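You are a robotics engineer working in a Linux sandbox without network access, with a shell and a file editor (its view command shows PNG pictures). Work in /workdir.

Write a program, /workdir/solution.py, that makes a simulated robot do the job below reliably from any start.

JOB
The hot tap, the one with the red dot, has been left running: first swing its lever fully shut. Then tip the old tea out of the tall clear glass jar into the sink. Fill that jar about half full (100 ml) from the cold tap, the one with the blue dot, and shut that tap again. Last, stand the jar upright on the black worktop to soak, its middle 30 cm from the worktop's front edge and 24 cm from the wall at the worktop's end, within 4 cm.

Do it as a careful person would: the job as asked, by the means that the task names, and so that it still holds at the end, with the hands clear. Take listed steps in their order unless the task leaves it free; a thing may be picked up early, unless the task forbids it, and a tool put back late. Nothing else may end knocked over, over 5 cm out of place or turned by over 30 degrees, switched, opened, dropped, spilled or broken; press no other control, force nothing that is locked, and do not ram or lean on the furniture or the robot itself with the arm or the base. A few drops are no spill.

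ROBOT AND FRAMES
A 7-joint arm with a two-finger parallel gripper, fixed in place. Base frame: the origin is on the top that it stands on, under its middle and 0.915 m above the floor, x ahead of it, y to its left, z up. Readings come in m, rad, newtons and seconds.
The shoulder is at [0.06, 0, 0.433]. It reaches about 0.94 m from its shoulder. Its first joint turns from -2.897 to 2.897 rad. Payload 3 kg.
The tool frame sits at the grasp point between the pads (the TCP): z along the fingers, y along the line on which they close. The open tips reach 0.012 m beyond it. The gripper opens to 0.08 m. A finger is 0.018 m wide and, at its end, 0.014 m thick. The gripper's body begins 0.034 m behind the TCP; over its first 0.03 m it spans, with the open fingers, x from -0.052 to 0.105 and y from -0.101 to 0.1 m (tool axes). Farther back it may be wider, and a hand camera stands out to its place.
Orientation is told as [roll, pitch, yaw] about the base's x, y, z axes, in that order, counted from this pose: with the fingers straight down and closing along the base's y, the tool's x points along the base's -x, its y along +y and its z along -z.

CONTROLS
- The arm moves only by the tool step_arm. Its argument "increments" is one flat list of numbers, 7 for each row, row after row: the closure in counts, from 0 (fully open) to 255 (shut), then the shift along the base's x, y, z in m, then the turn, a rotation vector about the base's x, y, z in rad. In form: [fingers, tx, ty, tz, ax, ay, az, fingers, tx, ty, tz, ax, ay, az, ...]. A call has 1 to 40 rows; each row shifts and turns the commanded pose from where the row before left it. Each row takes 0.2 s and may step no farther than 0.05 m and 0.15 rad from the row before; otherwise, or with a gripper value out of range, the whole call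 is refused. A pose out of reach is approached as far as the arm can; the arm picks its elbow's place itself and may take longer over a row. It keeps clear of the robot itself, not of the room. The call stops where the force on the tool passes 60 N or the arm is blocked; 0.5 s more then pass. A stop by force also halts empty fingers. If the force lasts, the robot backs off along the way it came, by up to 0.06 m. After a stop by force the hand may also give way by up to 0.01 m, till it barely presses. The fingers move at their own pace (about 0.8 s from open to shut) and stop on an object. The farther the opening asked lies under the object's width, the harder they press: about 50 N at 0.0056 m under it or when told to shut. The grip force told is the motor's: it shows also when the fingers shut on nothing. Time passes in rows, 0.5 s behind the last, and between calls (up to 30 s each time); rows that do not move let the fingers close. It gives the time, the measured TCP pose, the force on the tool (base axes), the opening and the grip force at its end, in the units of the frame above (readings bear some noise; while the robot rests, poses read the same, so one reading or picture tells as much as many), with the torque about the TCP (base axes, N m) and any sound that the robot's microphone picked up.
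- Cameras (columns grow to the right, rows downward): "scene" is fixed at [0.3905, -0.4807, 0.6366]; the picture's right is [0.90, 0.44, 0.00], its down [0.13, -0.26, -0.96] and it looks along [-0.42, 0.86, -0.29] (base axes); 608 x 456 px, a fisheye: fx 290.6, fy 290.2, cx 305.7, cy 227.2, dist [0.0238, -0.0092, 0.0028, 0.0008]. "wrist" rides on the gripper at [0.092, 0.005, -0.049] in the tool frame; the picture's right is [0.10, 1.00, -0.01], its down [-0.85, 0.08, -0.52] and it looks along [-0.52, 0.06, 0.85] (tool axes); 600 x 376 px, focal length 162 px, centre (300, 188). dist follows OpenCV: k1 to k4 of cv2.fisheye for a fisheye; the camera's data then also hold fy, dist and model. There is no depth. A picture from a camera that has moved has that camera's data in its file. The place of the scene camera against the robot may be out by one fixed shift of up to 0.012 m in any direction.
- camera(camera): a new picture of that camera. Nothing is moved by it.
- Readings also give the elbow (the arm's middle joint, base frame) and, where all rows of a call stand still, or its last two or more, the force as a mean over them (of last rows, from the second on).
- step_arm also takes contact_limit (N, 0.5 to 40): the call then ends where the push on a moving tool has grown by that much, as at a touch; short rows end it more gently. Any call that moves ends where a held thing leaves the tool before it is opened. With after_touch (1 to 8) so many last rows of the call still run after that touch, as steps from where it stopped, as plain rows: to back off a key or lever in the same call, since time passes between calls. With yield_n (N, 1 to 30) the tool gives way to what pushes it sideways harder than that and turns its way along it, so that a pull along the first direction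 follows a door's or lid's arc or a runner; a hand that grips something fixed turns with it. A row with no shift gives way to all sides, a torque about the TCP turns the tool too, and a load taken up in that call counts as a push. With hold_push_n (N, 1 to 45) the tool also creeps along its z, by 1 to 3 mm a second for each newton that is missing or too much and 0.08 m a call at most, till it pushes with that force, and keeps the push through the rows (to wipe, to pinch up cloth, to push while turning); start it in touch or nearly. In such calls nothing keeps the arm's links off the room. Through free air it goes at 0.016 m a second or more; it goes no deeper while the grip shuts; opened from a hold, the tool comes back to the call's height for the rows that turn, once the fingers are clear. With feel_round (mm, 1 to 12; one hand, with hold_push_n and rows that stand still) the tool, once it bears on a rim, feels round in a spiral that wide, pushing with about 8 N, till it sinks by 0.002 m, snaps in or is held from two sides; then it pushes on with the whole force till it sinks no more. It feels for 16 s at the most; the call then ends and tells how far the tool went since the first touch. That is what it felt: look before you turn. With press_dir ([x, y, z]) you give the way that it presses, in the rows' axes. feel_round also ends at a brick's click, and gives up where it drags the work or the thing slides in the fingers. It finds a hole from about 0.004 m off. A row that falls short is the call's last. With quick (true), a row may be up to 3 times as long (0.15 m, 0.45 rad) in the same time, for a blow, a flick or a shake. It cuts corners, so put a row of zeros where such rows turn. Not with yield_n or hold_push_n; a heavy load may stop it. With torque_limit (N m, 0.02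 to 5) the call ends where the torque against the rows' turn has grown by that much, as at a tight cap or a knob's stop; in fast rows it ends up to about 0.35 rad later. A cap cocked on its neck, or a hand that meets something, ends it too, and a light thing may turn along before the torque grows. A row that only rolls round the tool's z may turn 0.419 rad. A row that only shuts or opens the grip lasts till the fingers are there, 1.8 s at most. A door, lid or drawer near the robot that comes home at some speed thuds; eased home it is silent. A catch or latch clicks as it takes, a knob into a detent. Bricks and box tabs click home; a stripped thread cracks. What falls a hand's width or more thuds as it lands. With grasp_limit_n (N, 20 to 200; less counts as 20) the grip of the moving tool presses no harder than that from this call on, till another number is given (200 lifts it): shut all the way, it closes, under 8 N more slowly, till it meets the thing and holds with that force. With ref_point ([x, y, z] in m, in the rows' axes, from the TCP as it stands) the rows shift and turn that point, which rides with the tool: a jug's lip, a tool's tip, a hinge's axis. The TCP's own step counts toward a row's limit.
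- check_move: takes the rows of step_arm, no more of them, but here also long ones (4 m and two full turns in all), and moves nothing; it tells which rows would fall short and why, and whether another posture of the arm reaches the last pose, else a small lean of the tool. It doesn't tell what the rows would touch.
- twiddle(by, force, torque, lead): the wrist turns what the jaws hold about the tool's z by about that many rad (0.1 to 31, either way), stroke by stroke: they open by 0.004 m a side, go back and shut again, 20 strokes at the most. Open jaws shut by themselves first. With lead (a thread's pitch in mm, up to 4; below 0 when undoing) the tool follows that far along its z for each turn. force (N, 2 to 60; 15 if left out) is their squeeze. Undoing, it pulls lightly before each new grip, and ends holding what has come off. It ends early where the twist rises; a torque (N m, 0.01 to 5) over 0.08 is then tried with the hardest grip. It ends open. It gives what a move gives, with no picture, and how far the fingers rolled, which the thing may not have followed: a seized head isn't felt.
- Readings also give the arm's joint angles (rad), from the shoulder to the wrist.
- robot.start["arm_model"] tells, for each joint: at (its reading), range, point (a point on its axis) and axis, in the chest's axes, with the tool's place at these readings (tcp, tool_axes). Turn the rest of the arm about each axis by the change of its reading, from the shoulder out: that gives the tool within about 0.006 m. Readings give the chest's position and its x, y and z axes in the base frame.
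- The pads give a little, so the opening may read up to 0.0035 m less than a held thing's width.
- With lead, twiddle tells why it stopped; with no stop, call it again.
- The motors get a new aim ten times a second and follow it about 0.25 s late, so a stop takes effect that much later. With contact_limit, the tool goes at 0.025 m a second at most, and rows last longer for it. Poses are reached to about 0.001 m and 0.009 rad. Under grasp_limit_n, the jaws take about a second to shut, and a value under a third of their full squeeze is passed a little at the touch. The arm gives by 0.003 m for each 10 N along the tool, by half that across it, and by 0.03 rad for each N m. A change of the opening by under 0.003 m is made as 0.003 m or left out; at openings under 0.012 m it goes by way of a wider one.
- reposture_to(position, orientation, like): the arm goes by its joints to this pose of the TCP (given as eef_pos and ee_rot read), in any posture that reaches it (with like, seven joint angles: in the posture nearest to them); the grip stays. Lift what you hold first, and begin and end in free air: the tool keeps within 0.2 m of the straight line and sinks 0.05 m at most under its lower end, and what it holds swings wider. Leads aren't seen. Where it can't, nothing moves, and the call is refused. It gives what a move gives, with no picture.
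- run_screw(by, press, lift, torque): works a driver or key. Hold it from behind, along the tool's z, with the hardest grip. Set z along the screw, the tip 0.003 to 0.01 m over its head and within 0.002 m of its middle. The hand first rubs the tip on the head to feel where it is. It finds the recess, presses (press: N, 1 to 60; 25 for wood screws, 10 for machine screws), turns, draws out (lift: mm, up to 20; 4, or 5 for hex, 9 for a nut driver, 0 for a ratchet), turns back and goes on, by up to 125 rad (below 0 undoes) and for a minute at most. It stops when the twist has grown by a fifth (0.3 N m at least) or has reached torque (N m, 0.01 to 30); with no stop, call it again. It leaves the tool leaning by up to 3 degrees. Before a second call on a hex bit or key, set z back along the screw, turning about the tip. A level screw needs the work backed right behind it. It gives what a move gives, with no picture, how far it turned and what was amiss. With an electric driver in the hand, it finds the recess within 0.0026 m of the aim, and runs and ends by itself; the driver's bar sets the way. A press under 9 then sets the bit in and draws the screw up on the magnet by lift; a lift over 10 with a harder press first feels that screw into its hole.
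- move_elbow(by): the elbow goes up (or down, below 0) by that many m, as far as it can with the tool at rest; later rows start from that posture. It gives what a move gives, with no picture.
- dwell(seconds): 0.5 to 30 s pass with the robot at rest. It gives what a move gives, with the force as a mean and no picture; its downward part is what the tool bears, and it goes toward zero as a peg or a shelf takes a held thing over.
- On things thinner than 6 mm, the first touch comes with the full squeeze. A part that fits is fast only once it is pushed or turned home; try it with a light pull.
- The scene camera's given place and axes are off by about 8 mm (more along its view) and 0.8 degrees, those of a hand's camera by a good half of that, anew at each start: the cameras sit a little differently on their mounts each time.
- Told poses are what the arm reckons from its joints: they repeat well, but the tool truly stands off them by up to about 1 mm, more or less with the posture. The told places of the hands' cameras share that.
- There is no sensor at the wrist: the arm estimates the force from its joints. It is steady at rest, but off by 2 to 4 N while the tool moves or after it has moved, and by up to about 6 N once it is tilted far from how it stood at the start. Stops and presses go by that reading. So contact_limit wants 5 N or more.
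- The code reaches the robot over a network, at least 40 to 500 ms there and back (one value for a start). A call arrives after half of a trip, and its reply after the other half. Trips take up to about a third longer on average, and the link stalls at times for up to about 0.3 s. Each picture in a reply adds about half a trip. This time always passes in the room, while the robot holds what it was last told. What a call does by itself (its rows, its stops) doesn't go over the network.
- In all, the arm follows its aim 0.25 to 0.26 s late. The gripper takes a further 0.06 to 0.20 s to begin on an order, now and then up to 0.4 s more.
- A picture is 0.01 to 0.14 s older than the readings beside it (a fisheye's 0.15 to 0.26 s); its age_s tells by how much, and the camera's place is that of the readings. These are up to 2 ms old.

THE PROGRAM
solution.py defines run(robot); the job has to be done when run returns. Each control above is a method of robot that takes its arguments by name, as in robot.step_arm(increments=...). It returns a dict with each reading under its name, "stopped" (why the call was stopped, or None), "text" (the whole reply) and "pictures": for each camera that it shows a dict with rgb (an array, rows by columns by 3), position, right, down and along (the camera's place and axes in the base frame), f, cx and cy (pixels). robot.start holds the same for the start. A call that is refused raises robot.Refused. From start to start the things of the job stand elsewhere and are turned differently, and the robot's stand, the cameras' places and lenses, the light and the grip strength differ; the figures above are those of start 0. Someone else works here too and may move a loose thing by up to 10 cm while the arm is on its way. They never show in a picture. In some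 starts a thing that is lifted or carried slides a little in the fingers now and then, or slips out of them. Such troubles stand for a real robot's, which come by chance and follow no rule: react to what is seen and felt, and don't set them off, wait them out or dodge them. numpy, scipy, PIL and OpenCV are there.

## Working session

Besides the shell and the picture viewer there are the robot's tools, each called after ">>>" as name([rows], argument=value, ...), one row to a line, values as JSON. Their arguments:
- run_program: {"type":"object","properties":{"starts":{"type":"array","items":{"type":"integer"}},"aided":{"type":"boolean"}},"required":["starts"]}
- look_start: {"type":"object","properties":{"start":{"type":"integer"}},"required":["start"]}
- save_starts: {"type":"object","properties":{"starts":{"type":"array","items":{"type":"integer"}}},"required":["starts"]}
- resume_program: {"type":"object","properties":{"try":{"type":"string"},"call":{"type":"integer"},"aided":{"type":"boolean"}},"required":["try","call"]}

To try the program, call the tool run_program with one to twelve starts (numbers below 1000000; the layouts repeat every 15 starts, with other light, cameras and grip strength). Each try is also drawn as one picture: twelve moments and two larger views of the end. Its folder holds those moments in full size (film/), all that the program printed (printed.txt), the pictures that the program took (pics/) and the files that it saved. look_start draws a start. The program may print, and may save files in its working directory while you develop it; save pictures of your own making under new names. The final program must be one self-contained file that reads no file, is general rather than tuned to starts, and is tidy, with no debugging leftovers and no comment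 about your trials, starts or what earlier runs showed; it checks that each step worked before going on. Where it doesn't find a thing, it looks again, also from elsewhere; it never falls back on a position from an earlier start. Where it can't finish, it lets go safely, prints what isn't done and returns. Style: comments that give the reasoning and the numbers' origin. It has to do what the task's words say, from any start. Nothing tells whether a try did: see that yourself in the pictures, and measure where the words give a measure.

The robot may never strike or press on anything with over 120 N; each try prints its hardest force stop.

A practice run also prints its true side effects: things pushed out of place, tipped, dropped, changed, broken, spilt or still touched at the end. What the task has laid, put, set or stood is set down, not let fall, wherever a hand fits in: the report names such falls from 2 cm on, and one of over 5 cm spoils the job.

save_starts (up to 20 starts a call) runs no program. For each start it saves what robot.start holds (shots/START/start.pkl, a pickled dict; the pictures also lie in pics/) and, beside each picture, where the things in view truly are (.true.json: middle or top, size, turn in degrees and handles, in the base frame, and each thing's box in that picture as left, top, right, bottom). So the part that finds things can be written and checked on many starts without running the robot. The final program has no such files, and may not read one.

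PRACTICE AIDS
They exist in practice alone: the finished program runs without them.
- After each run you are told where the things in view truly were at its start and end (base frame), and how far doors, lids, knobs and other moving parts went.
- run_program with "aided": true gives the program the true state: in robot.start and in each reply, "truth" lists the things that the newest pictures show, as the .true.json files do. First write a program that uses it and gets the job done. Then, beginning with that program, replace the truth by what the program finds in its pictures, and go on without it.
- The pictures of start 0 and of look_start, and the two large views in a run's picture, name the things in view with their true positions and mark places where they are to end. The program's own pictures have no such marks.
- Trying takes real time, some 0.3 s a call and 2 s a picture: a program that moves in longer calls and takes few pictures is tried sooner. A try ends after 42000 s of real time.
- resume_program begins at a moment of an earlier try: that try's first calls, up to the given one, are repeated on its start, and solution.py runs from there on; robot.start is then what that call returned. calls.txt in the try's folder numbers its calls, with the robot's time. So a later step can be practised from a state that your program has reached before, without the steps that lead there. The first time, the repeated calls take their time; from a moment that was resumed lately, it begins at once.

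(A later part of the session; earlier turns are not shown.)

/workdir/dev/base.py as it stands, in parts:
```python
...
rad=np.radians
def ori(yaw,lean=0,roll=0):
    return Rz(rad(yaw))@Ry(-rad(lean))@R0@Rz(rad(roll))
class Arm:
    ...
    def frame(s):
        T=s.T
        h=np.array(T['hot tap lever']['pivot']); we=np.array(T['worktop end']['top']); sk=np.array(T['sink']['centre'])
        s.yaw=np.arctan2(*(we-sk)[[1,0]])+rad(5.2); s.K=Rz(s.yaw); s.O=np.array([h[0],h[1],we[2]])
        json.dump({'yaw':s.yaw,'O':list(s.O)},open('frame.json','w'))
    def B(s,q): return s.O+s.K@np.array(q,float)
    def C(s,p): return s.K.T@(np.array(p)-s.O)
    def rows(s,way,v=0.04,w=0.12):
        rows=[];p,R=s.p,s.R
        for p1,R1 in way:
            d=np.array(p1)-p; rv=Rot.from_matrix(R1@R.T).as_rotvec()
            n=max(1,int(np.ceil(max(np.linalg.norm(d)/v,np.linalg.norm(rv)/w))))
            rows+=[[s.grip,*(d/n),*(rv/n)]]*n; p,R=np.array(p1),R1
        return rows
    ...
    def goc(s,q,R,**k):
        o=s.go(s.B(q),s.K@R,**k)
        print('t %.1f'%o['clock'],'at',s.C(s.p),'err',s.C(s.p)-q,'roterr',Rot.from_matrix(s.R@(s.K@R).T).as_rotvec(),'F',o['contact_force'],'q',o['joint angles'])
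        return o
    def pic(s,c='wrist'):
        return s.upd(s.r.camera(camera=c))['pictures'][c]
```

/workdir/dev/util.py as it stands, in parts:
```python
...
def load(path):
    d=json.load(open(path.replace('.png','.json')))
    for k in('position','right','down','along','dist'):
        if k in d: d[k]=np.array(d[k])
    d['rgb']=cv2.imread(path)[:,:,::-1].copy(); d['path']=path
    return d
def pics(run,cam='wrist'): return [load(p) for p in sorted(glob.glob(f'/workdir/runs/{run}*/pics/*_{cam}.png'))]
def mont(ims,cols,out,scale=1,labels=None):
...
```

```bash
cd /workdir/runs/004_start0; grep -v "^{'hot\|chest\|elbow" printed.txt | sed -e 's/ err .*F / F /' -e "s/{'name.*'yaw'/yaw/" | awk '/^t /{ if (++n%3 && n>17) next} {print}' | cut -c1-140; cd ../../dev; python3 -c "
from util import *
L=json.load(open('../runs/004_start0/log.json')); P=pics('004')[1:]; L=[l for l in L if l['cam']=='wrist']
print([(i,l['tag']) for i,l in enumerate(L)])
I=[1,2,3,4,5,7,8,9,10,11,12,13]
mont([P[i]['rgb'] for i in I],3,'a.png',1,[(i,L[i]['tag']) for i in I])
"
```

```text
t 1.8 at [ 0.0997 -0.1507  0.2502] F [-0.2, 0.2, -0.4] q [0.424, -0.148, -0.065, 2.82, -0.009, 0.471, 0.264]
t 4.4 at [ 0.1008 -0.1289  0.2302] F [0.7, -1.6, 0.1] q [0.396, 0.033, -0.126, 2.642, 0.707, 0.805, 0.621]
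t 6.7 at [ 0.0999 -0.1499  0.1998] F [-1.3, -2.3, -0.9] q [0.12, 0.401, -0.241, 2.559, 1.342, 1.436, 0.175]
t 8.6 at [ 0.0596 -0.0997  0.2205] F [2.6, -1.9, -2.1] q [0.405, -0.082, -0.019, 2.922, 2.131, 0.677, 0.335]
t 10.6 at [ 0.0291 -0.0696  0.2002] F [1.7, -3.4, -0.6] q [0.401, 0.059, -0.014, 2.796, 1.307, 0.826, 0.401]
t 11.9 at [ 0.0377 -0.0448  0.1897] F [-0.7, -2.2, -1.1] q [0.426, 0.171, 0.01, 2.667, 1.112, 0.883, 0.389]
t 14.1 at [ 0.0377 -0.0438  0.1503] F [-0.2, -1.7, 0.7] q [0.422, 0.309, 0.028, 2.62, 1.194, 0.836, 0.284]
t 15.9 at [ 0.0245 -0.0549  0.1496] F [3.7, 5.6, -1.9] q [0.412, 0.29, 0.023, 2.662, 1.199, 0.834, 0.253]
40 39.9
    [3.66, 5.66, -1.98] 0.0506 2.7
t 18.0 at [ 0.0206 -0.0567  0.1495] F [7.3, 7.0, -3.6] q [0.405, 0.276, 0.028, 2.688, 1.267, 0.819, 0.246]
35 36.0
    [7.2, 6.53, -3.53] 0.0509 4.2
t 20.2 at [ 0.0148 -0.0593  0.1498] F [10.2, 5.3, -7.0] q [0.4, 0.26, 0.035, 2.723, 1.349, 0.803, 0.229]
30 30.4
    [9.97, 5.01, -6.96] 0.0509 4.4
t 22.5 at [ 0.0049 -0.0621  0.1497] F [12.7, 0.3, -6.8] q [0.396, 0.23, 0.052, 2.779, 1.52, 0.771, 0.19]
20 21.0
    [12.95, -0.53, -7.09] 0.0509 4.6
t 24.8 at [-0.0059 -0.0621  0.1504] F [12.9, -6.6, -8.7] q [0.405, 0.201, 0.073, 2.831, 1.698, 0.747, 0.154]
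10 11.4
    [12.5, -6.42, -8.25] 0.0509 4.8
t 27.0 at [-0.0129 -0.0593  0.151 ] F [13.3, -9.2, -5.2] q [0.415, 0.185, 0.091, 2.862, 1.836, 0.738, 0.119]
4 5.3
    [13.13, -8.86, -4.07] 0.0512 5.2
t 28.9 at [-0.0149 -0.058   0.151 ] F [10.6, -10.3, -0.5] q [0.419, 0.182, 0.096, 2.868, 1.866, 0.738, 0.119]
2 3.5
    [11.83, -9.2, -1.51] 0.0512 5.2
t 30.8 at [-0.0166 -0.0583  0.1508] F [13.0, -7.1, 3.1] q [0.419, 0.182, 0.098, 2.875, 1.897, 0.744, 0.099]
0 2.1
    [12.83, -7.16, 3.05] 0.0509 5.2
t 32.8 at [-0.019  -0.0573  0.1503] F [17.1, -7.6, 3.9] q [0.426, 0.176, 0.105, 2.882, 1.934, 0.733, 0.096]
-2 -0.0
    [17.13, -7.55, 3.85] 0.0512 6.5
t 34.7 at [-0.0192 -0.0572  0.1504] F [20.6, -8.5, 6.0] q [0.421, 0.18, 0.101, 2.882, 1.916, 0.744, 0.099]
-4 -0.0
    [20.9, -8.59, 6.11] 0.0518 9.2
t 36.6 at [-0.0065 -0.0545  0.1469] F [-2.2, -1.8, -0.5] q [0.415, 0.213, 0.096, 2.836, 1.857, 0.737, 0.143]
t 41.8 at [ 0.3609 -0.2693  0.25  ] F [-0.1, -4.5, -1.1] q [0.141, 0.414, -0.185, 2.173, 2.007, 0.764, 0.637]
t 45.6 at [ 0.4479 -0.2514  0.1691] F [-0.1, -7.3, -0.9] q [0.075, 0.812, -0.113, 1.862, 2.381, 1.045, 0.394]
0.0595 50.1 yaw: -133.0, 'tilt': 0, 'foot_top_z': [-0.006, 0.109]}
t 53.3 at [ 0.5049 -0.2186  0.11  ] F [0.8, -5.0, -4.4] q [0.112, 1.068, -0.084, 1.534, 2.436, 0.958, 0.405]
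[ 0.5088 -0.218   0.084 ] yaw: -133.0, 'tilt': 1, 'foot_top_z': [0.022, 0.137]}
clock: 58.1
eef_pos: [0.4512, 0.077, 0.1051]
ee_rot: [-0.014, 1.363, -2.004]
contact_force: [1.0, -3.8, -3.2]
mean force: [1.01, -3.77, -3.31]
torque: [0.35, -0.07, 0.18]
finger_gap: 0.0595
finger_force: 50.3
joint angles: [0.019, 0.726, -0.26, 2.489, 1.808, 1.543, -0.012]
[0.3, -4.6, -3.6]
t 65.1 at [ 0.1399 -0.2102  0.0807] F [0.7, -4.6, -4.2] q [0.072, 0.836, -0.295, 2.429, 1.848, 1.597, -1.255]
[0.48, -4.68, -3.59]
[0.69, -4.87, -1.84]
[0.72, -4.26, -4.05]
t 78.5 at [ 0.1401 -0.2097  0.1089] F [0.2, -4.5, -4.5] q [0.014, 0.735, -0.257, 2.485, 1.808, 1.55, -0.028]
clock: 79.7
eef_pos: [0.4515, 0.0771, 0.1037]
ee_rot: [0.053, 1.368, -1.936]
contact_force: [0.1, -4.6, -4.5]
mean force: [0.11, -4.52, -4.5]
torque: [0.54, -0.11, 0.07]
finger_gap: 0.0595
finger_force: 49.7
joint angles: [0.014, 0.735, -0.257, 2.484, 1.808, 1.55, -0.03]
[ 0.4205 -0.3303  0.085 ] yaw: -142.0, 'tilt': 0, 'foot_top_z': [0.022, 0.138]}
STOP stopped in row 17: the force on the tool changed by as much as was asked; the commanded pose now lies on the row's line, as far along a
[ 0.4213 -0.3314  0.057 ] yaw: -142.0, 'tilt': 0, 'foot_top_z': [-0.006, 0.109]}
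t 91.2 at [ 0.3636 -0.3505  0.0999] F [2.0, -5.0, -0.5] q [-0.059, 0.876, -0.166, 2.035, 2.454, 1.251, 0.25]
t 98.5 at [ 0.1803 -0.0621  0.1496] F [0.1, -1.8, 0.3] q [0.339, 0.436, -0.007, 2.381, 1.47, 0.77, 0.469]
0 0.0
5 3.5
t 102.3 at [ 0.2058 -0.0594  0.1506] F [-14.8, -8.3, 9.9] q [0.367, 0.499, -0.065, 2.262, 1.285, 0.869, 0.522]
10 9.4
15 16.5
20 22.4
t 105.3 at [ 0.2031 -0.0521  0.1476] F [0.0, -0.7, -3.0] q [0.374, 0.517, -0.061, 2.236, 1.21, 0.888, 0.489]
t 110.3 at [ 0.3363 -0.3622  0.1703] F [-0.4, -5.7, 0.0] q [-0.087, 0.653, -0.18, 2.213, 2.372, 1.222, 0.283]
t 115.2 at [ 0.4163 -0.331   0.0834] F [-0.1, -6.7, -0.5] q [-0.044, 0.981, -0.115, 1.841, 2.494, 1.152, 0.274]
0.0595 49.8 yaw: -142.0, 'tilt': 0, 'foot_top_z': [-0.006, 0.109]}
[ 0.4203 -0.3313  0.083 ] yaw: -142.0, 'tilt': 0, 'foot_top_z': [0.021, 0.136]}
t 123.1 at [ 0.1609 -0.1793  0.0302] F [-0.3, -4.1, -4.1] q [0.021, 0.991, -0.176, 2.211, 1.742, 1.515, -0.024]
125.6 [0.72, -4.38, -2.5] [0.34, -0.13, -0.06]
126.7 [0.76, -4.37, -2.66] [0.34, -0.11, -0.07]
127.8 [0.76, -4.38, -2.82] [0.34, -0.12, -0.06]
128.8 [0.74, -4.37, -2.98] [0.34, -0.11, -0.06]
129.9 [0.74, -4.35, -3.12] [0.32, -0.12, -0.07]
131.0 [0.74, -4.34, -3.3] [0.32, -0.13, -0.06]
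clock: 131.0
eef_pos: [0.4781, 0.1686, 0.0243]
ee_rot: [0.005, 1.366, -1.81]
contact_force: [0.7, -4.5, -3.4]
mean force: [0.74, -4.34, -3.3]
torque: [0.32, -0.13, -0.06]
finger_gap: 0.0595
finger_force: 50.2
joint angles: [0.091, 0.988, -0.103, 2.201, 1.852, 1.461, -0.021]
t 133.7 at [ 0.1599 -0.2096  0.1087] F [1.6, -3.8, -4.6] q [0.019, 0.759, -0.257, 2.356, 1.641, 1.534, 0.054]
[ 0.4213 -0.3314  0.084 ] yaw: -142.0, 'tilt': 0, 'foot_top_z': [0.021, 0.136]}
STOP stopped in row 16: the force on the tool changed by as much as was asked; the commanded pose now lies on the row's line, as far along a
[ 0.4213 -0.3314  0.057 ] yaw: -142.0, 'tilt': 0, 'foot_top_z': [-0.006, 0.11]}
t 145.0 at [ 0.3641 -0.3504  0.1003] F [1.0, -5.7, -0.5] q [-0.093, 0.873, -0.133, 2.032, 2.438, 1.234, 0.236]
[(0, 'look'), (1, 'look'), (2, 'look'), (3, 'look'), (4, 'look'), (5, 'overhot'), (6, 'athot'), (7, 'shut'), (8, 'survey'), (9, 'survey'), (10, 'survey'), (11, 'high'), (12, 'pre'), (13, 'grasp'), (14, 'held'), (15, 'held'), (16, 'pour'), (17, 'pour'), (18, 'pour'), (19, 'pour'), (20, 'held'), (21, 'held'), (22, 'held'), (23, 'pre'), (24, 'overcold'), (25, 'opencold'), (26, 'opencold'), (27, 'opencold'), (28, 'opencold'), (29, 'opencold'), (30, 'high'), (31, 'pre'), (32, 'grasp'), (33, 'held'), (34, 'held'), (35, 'prefill'), (36, 'fill'), (37, 'fill'), (38, 'filled'), (39, 'held'), (40, 'held'), (41, 'pre')]
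```

View /workdir/dev/a.png

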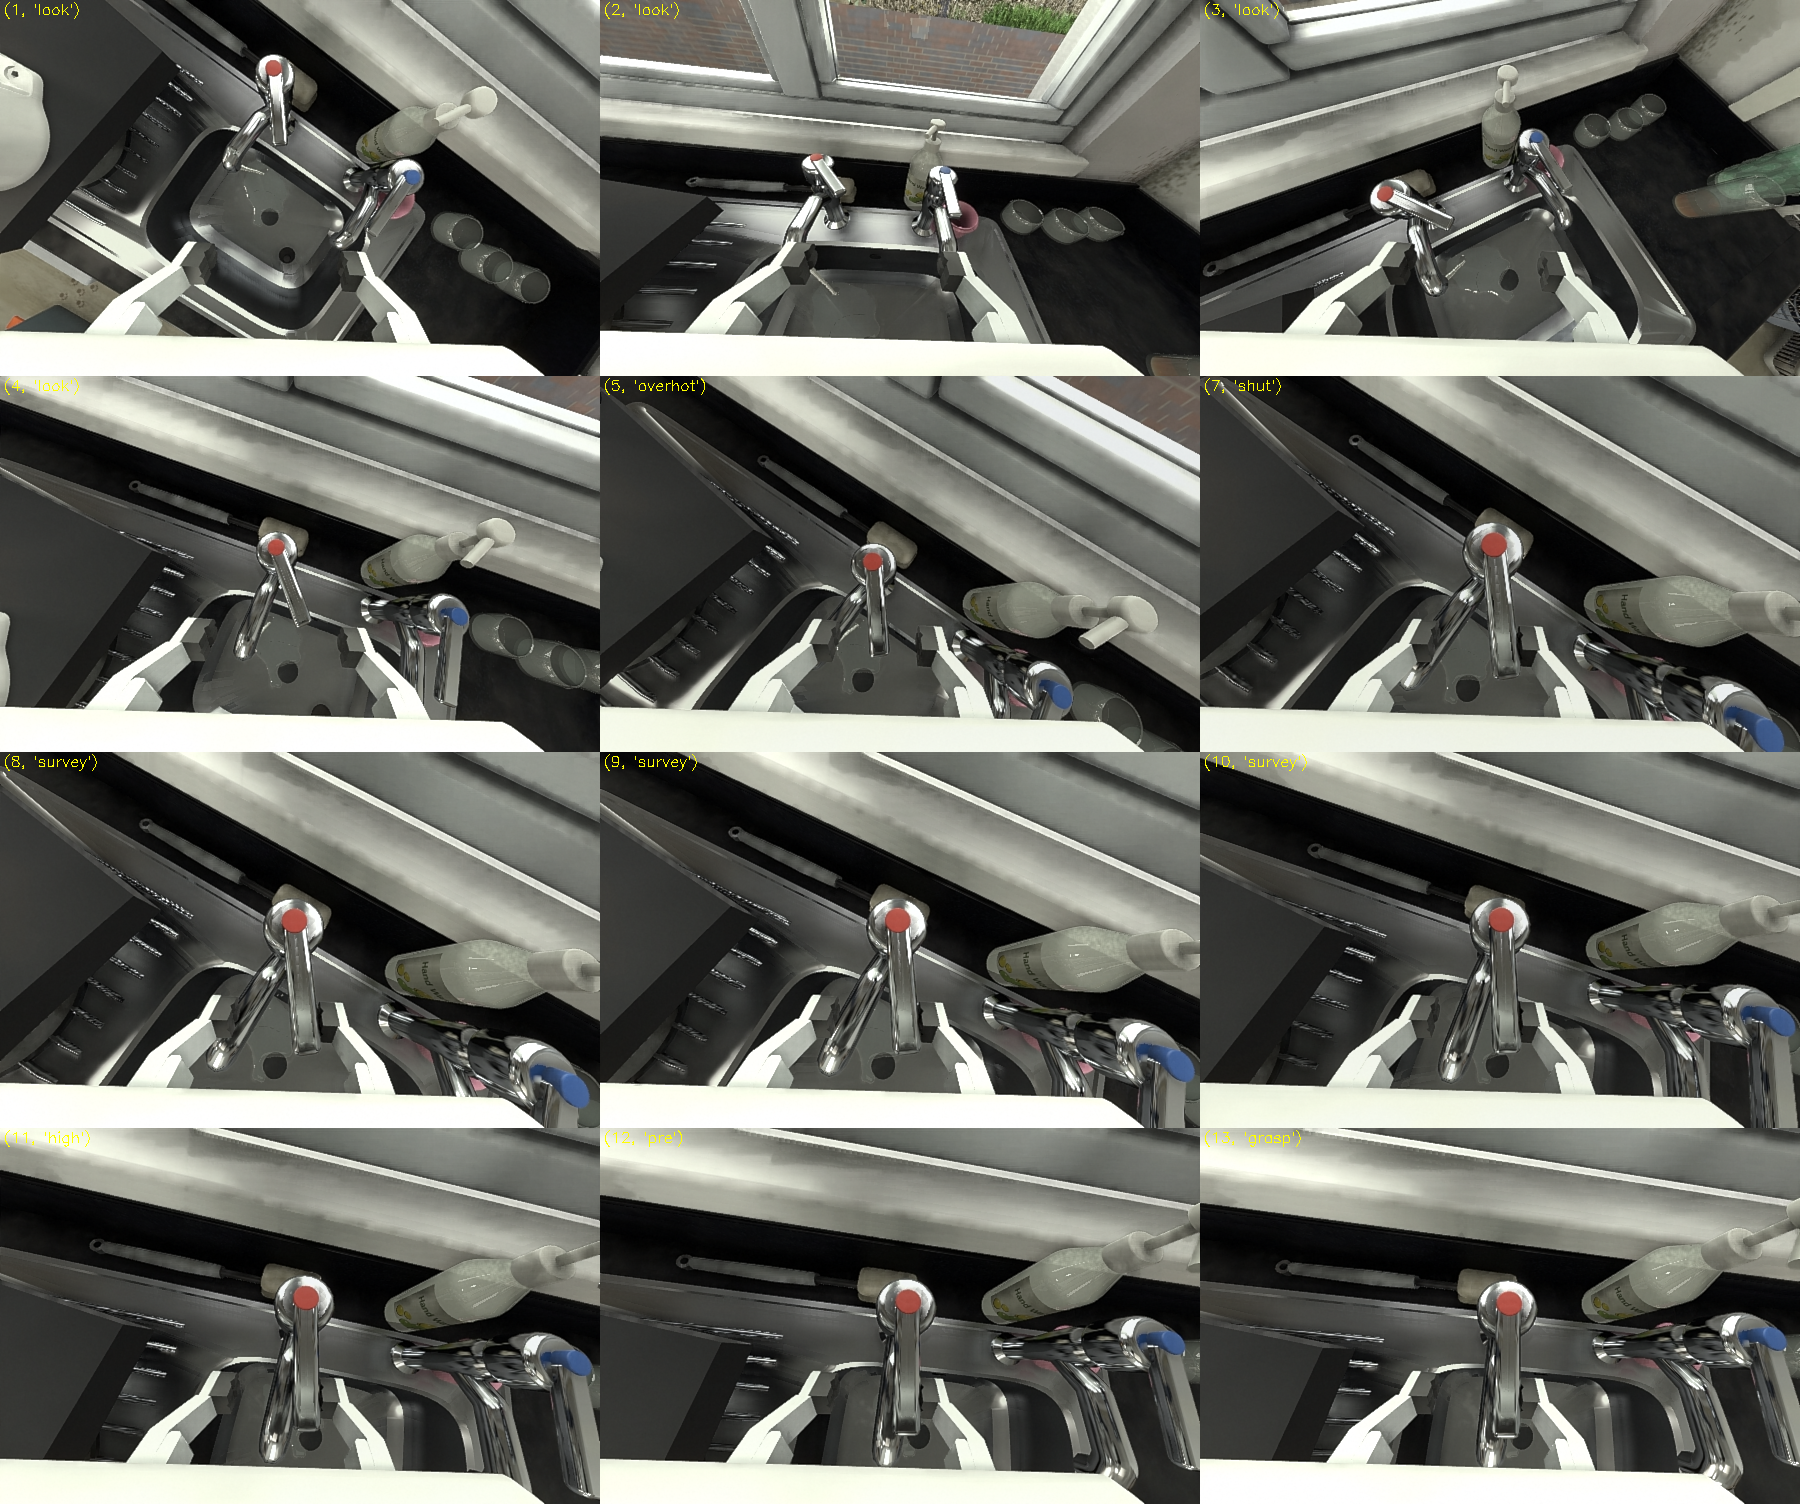

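```bash
cd /workdir/dev; grep STOP ../runs/004_start0/printed.txt | head -1; python3 -c "
from util import *
L=json.load(open('../runs/004_start0/log.json')); P=pics('004')[1:]; P=P[:7]+P[17:]; L=[l for l in L if l['cam']=='wrist']
I=[9,10,11,12,13,16,17,19,29,35,37,41]
mont([P[i]['rgb'] for i in I],3,'a.png',1,[(i,L[i]['tag']) for i in I])
S=pics('004','scene')[1:]
mont([s['rgb'][200:456,300:608] for s in S[:6]],3,'b.png',1.9)
"
```

```text
STOP stopped in row 17: the force on the tool changed by as much as was asked; the commanded pose now lies on the row's line, as far along as the tool got
```

View /workdir/dev/a.png

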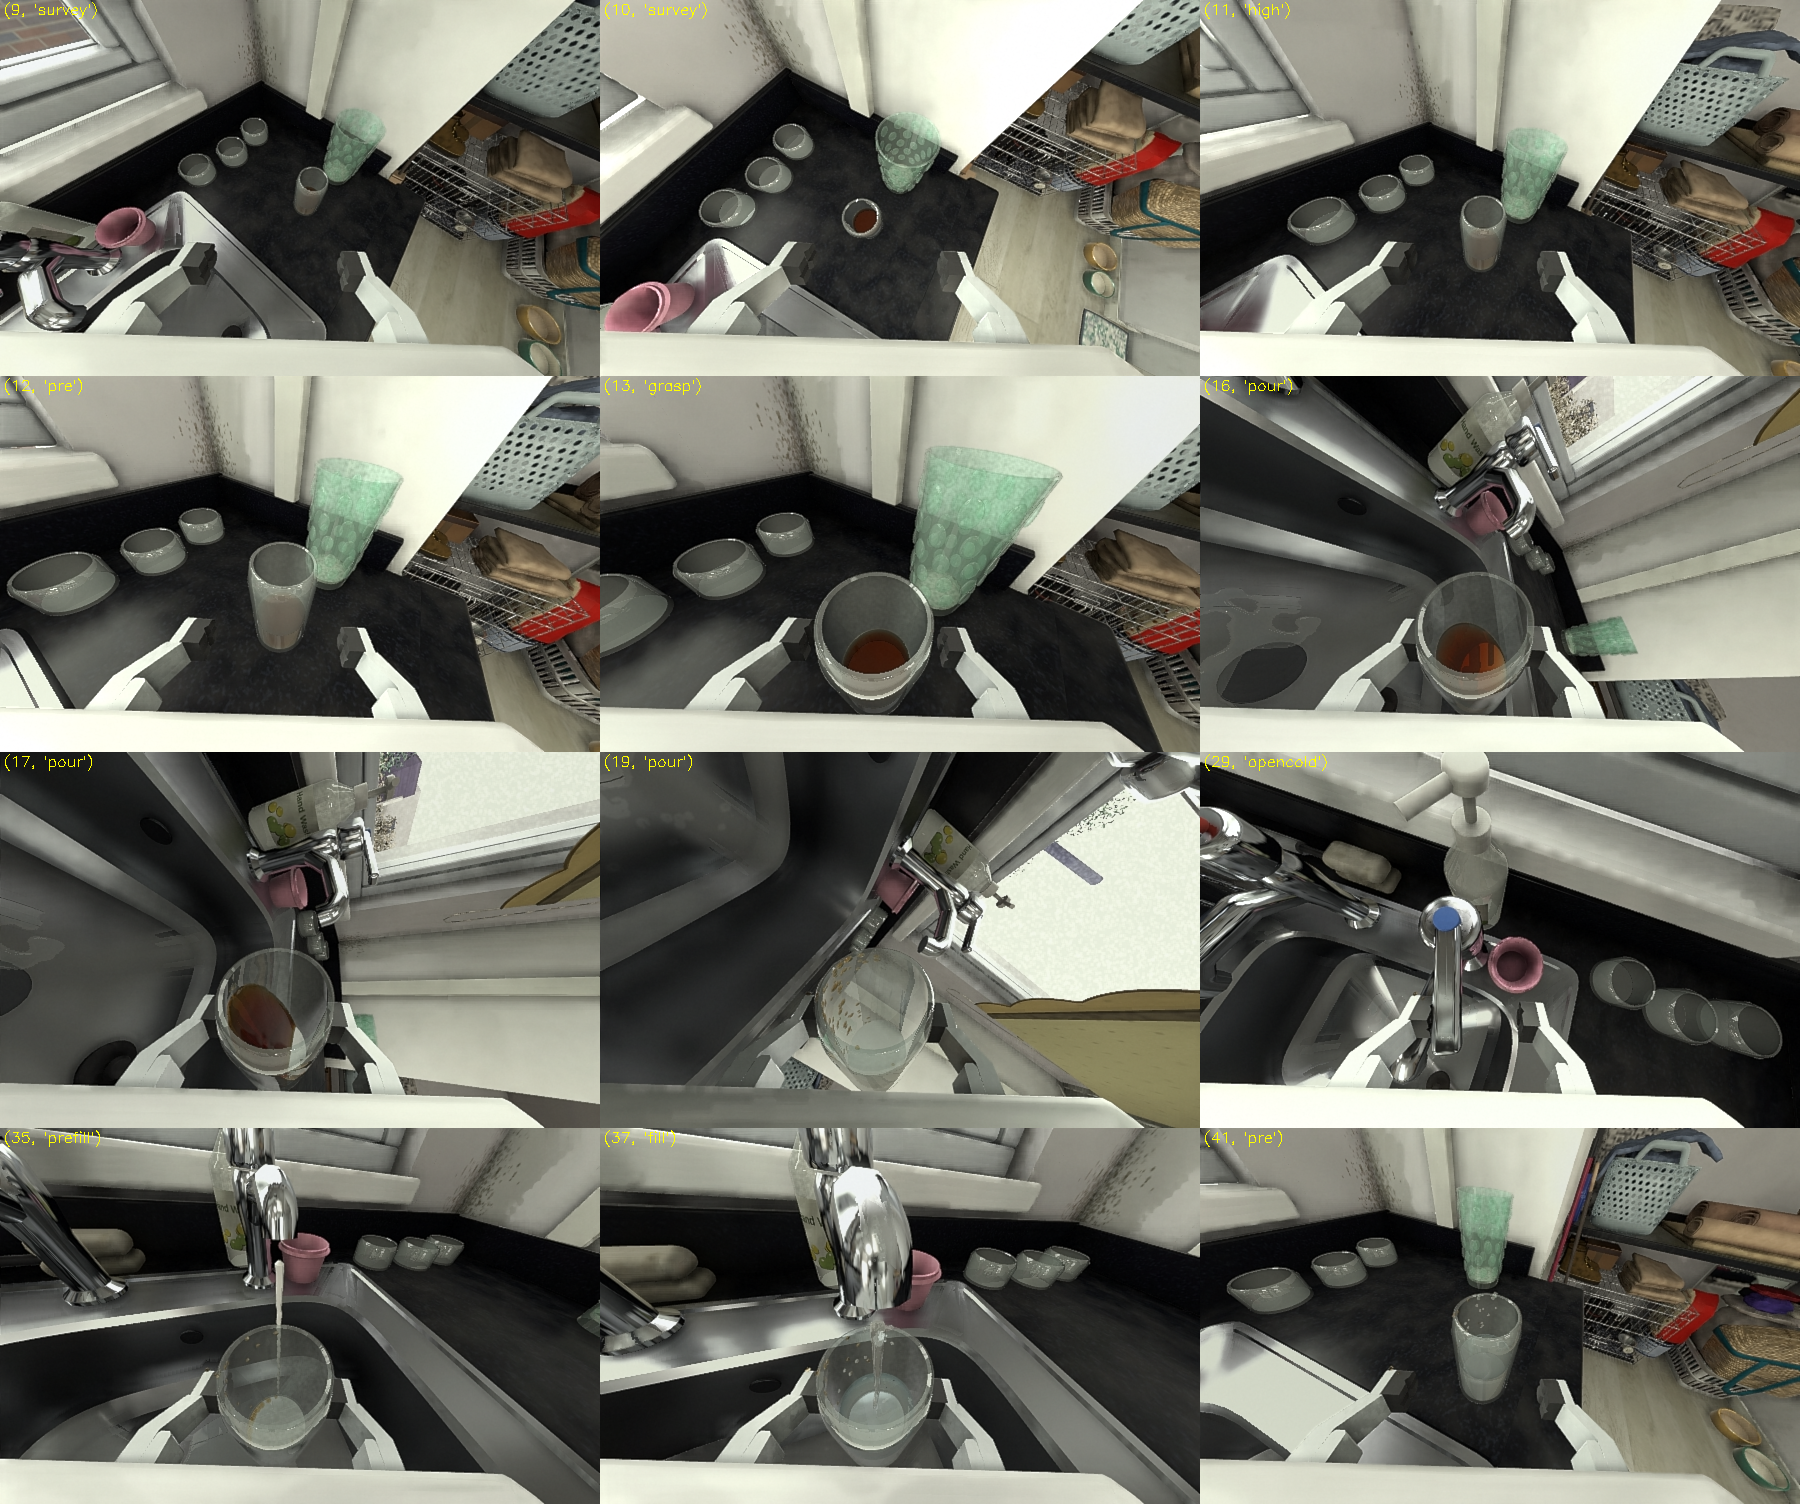

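View /workdir/dev/b.png

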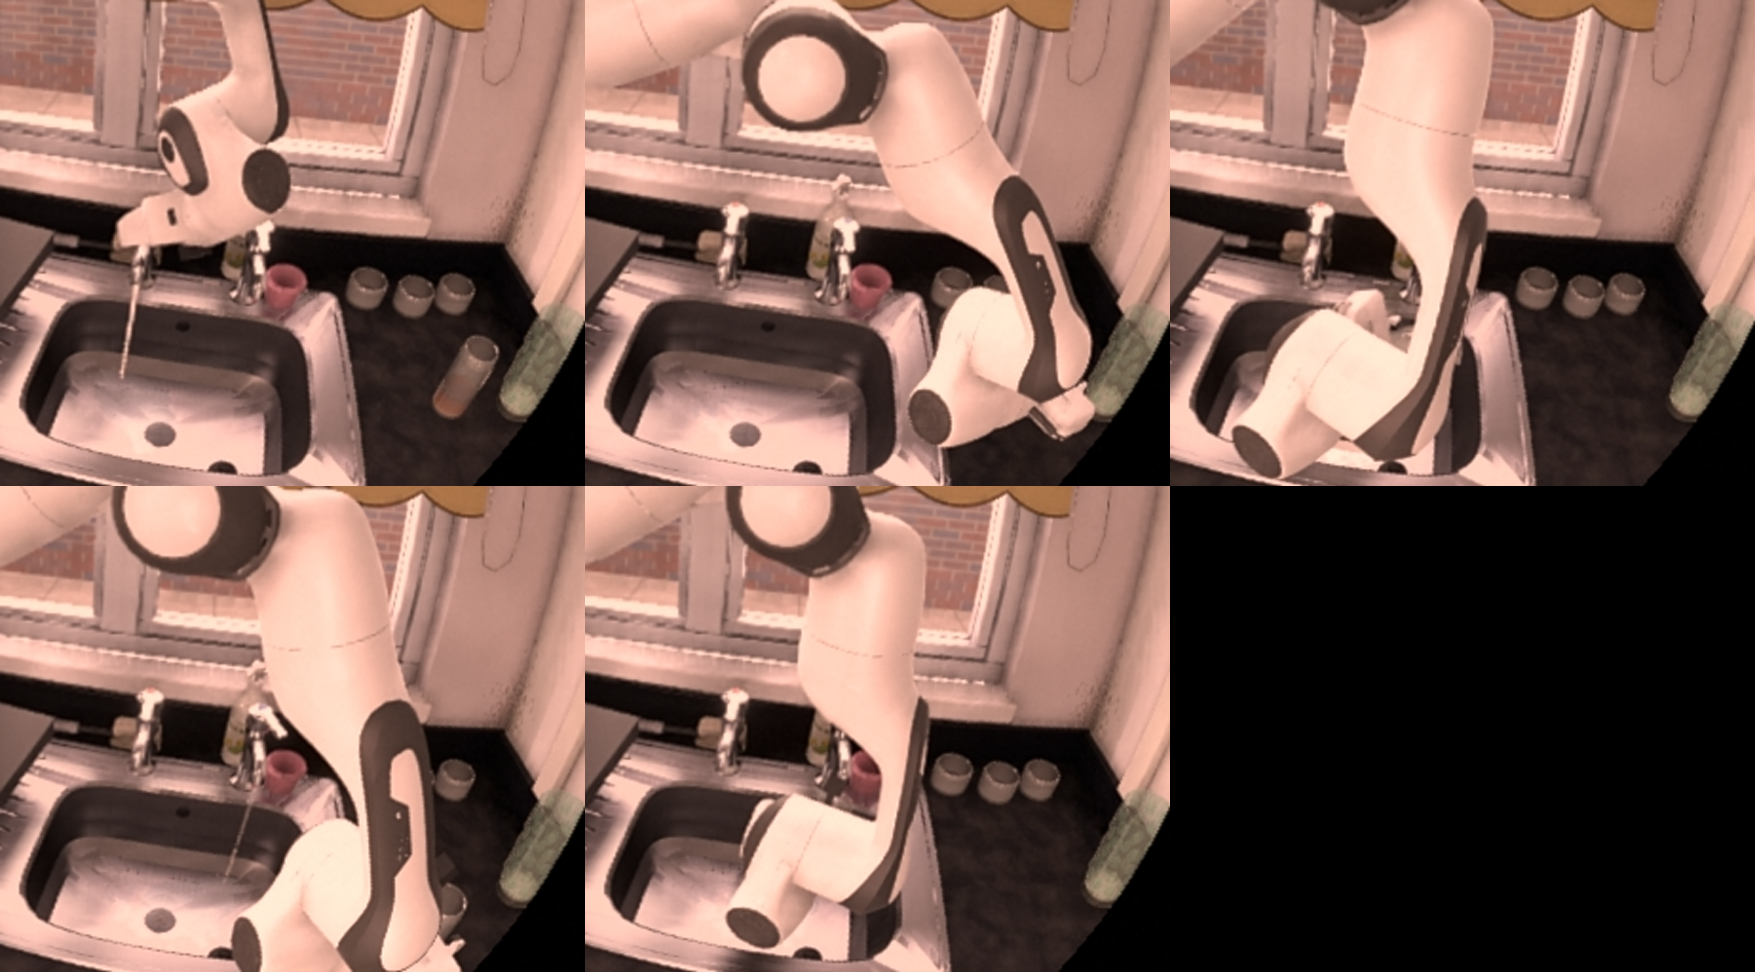

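```bash
cd /workdir
cat > dev/e3.py <<'E'
LOG=[]
def run(robot):
    a=Arm(robot); a.frame()
    last=[None,None]
    upd=a.upd
    def watch(o):
        upd(o)
        J=[t for t in o.get('truth',[]) if t['name']=='small glass jar']
        if J and 'eef_pos' in o:
            c=np.array(J[0]['centre']); w=a.C(c); h=a.R.T@(c-a.p)
            if last[0] is not None and min(np.linalg.norm(w-last[0]),np.linalg.norm(h-last[1]))>.0025:
                print('!! t',o['clock'],'jar',last[0],'->',w,'inhand',last[1],'->',h,'tilt',J[0]['tilt'],'gap',o['finger_gap'],o['finger_force'],o['stopped'])
            last[:]=w,h
        ex=[k for k in o if k not in('stopped','text','clock','eef_pos','ee_rot','contact_force','torque','finger_gap','finger_force','joint angles','elbow',"joints allow a turn about the tool's z of",'chest position','chest axes','truth','pictures','taken','mean force')]
        if ex: print('!! extra',{k:o[k] for k in ex})
        return o
    a.upd=watch
    def snap(tag,c='wrist'):
        p=a.pic(c); LOG.append(dict(tag=tag,cam=c,truth=a.o.get('truth'),p=list(a.p),R=a.R.tolist(),grip=a.grip)); json.dump(LOG,open('log.json','w'))
    def S(y,l): return ori(y,l,180)
    sh=a.C([.06,0,.433])
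    for q,R in [([sh[0]+.39,sh[1]+.06,.28],S(130,25)),([sh[0]+.39,sh[1]+.06,.26],S(85,65)),([0.07,-0.09,0.22],S(60,45)),([0.12,-0.1,0.23],S(135,20)),([0.09,-0.19,0.12],S(85,75))]:
        a.goc(q,R); snap('look')
    a.goc([.07,-.17,.2],S(95,55))
    def lever(piv,ang,off,z=0.15,r=0.058):
        t=rad(ang); return np.array([piv[0]+r*np.sin(t)+off*np.cos(t),piv[1]-r*np.cos(t)+off*np.sin(t),z])
    def arc(piv,a0,a1,off):
        way=[(a.B(lever(piv,x,off)),a.K@S(90+x,45)) for x in np.linspace(a0,a1,int(abs(a1-a0)/2.5)+2)]
        o=a.run(a.rows(way,v=.005)); print('arc',o['contact_force'],o['finger_force'],o['joint angles'])
    hot=[0,0]; cold=[.18,-.004]
    a.grip=96
    a.goc(lever(hot,20,0,.2),S(105,45)); snap('overhot')
    a.goc(lever(hot,40,0,.185),S(130,45)); snap('overhot')
    a.goc(lever(hot,40,0),S(130,45),contact_limit=10)
    arc(hot,42,-5,-.017); snap('athot')
    a.goc(lever(hot,0,0),S(90,45)); a.goc(lever(hot,0,0,.19),S(90,45)); snap('shut')
    a.grip=0
    a.goc([.07,-.17,.2],S(90,55));a.goc([0.09,-0.19,0.12],S(85,75)); snap('nostream')
    a.goc([.15,-.25,.22],S(70,65))
    a.goc([.33,-.3,.25],S(40,68)); snap('survey')
    a.goc([.46,-.36,.25],S(30,55)); snap('survey')
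    a.goc([.45,-.18,.25],S(25,55)); snap('survey')
    def side(xy,dy=28): return np.degrees(np.arctan2(xy[1]-sh[1],xy[0]-sh[0]))+dy
    def at(xy,y,back,z): return np.array([xy[0]-back*np.cos(rad(y)),xy[1]-back*np.sin(rad(y)),z])
    def jar(): return a.C(a.T['small glass jar']['centre'])
    def pick():
        for k in range(3):
            j=jar(); y=side(j)
            a.goc(at(j,y,.07,.2),S(y,78)); snap('high')
            if np.linalg.norm(jar()-j)>.005: continue
            a.goc(at(j,y,.06,.1),S(y,78)); snap('pre')
            if np.linalg.norm(jar()-j)<.005: break
            a.goc(at(j,y,.07,.2),S(y,78))
        a.goc(at(j,y,.004,.083),S(y,78),contact_limit=10); snap('grasp')
        a.grip=255; o=a.run([[255,0,0,0,0,0,0]]*5); print('GRIP',o['finger_gap'],o['finger_force'])
        a.goc(at(j,y,.004,.1),S(y,78),v=.01); snap('held')
    def put(j):
        y=side(j)
        a.goc(at(j,y,.004,.1),S(y,78),v=.025,w=.08); snap('held')
        if a.C(a.p)[2]<0 or robot.dwell(seconds=.5)['finger_gap']<.05: raise StopIteration
        a.goc(at(j,y,.004,.076),S(y,78),contact_limit=6,v=.003); snap('down')
        a.grip=0; a.run([[0]*7]*5)
        a.goc(at(j,y,.06,.1),S(y,78),v=.02); snap('post'); a.goc(at(j,y,.08,.22),S(y,70))
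    try:
        pick()
        a.goc([.14,-.21,.1],S(60,78),v=.025); snap('held')
        a.goc([.14,-.21,.08],ori(60,78,180-60)); a.goc([.14,-.21,.08],ori(60,78,180-125),w=.06); a.upd(robot.dwell(seconds=2))
        a.goc([.14,-.21,.1],S(60,78)); snap('emptied')
        put([.42,-.33])
        a.grip=96
        a.goc(lever(cold,0,0,.21),S(90,45)); snap('overcold')
        a.goc(lever(cold,0,0),S(90,45),contact_limit=10)
        ang=10+int(a.o['clock']*10)%4*4
        arc(cold,-2,ang,.017); snap('atcold'); print('COLD',a.T['cold tap lever']['now'],ang)
        a.goc(lever(cold,ang,0),S(90+ang,45)); a.goc(lever(cold,ang,0,.2),S(90+ang,45)); a.grip=0
        a.goc([.16,-.19,.2],S(90,60)); a.goc([.12,-.2,.12],S(75,75)); snap('stream')
        a.goc([.22,-.22,.14],S(85,75)); snap('stream')
        a.goc([.22,-.25,.22],S(60,70))
        pick()
        a.goc([.16,-.21,.1],S(70,78),v=.025)
        a.goc(at([.18,-.114],70,.06,.03),S(70,78),v=.025); snap('prefill')
        a.goc(at([.18,-.114],70,.008,.03),S(70,78),v=.025)
        F=[]
        for i in range(6):
            o=a.upd(robot.dwell(seconds=.5)); F.append((o['clock'],o['mean force'][2]))
        print('FLOW',F,np.polyfit(*np.array(F).T,1)[0]/-.00981); snap('fill')
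        a.goc(at([.18,-.114],70,.06,.03),S(70,78),v=.025); snap('filled')
        a.goc([.16,-.21,.1],S(70,78),v=.025)
        put([.42,-.33])
        a.grip=96
        a.goc(lever(cold,ang,0,.21),S(90+ang,45)); snap('overcold')
        a.goc(lever(cold,ang,0),S(90+ang,45),contact_limit=10)
        arc(cold,ang+4,-5,-.017)
        a.goc(lever(cold,0,0),S(90,45)); a.goc(lever(cold,0,0,.19),S(90,45)); snap('shutcold'); a.grip=0
        a.goc([.22,-.25,.22],S(60,70))
        pick(); put([.475,-.161])
    except StopIteration:
        print('!! lost'); snap('lost'); snap('lost','scene')
    print('\n'*1+'.'*1500)
E
sed -i "s/print('\\\\n'\*1+'.'\*1500)/print(' '*1500)/" dev/e3.py; tail -2 dev/e3.py; cat dev/base.py dev/e3.py > solution.py
```

```text
        print('!! lost'); snap('lost'); snap('lost','scene')
    print(' '*1500)
```

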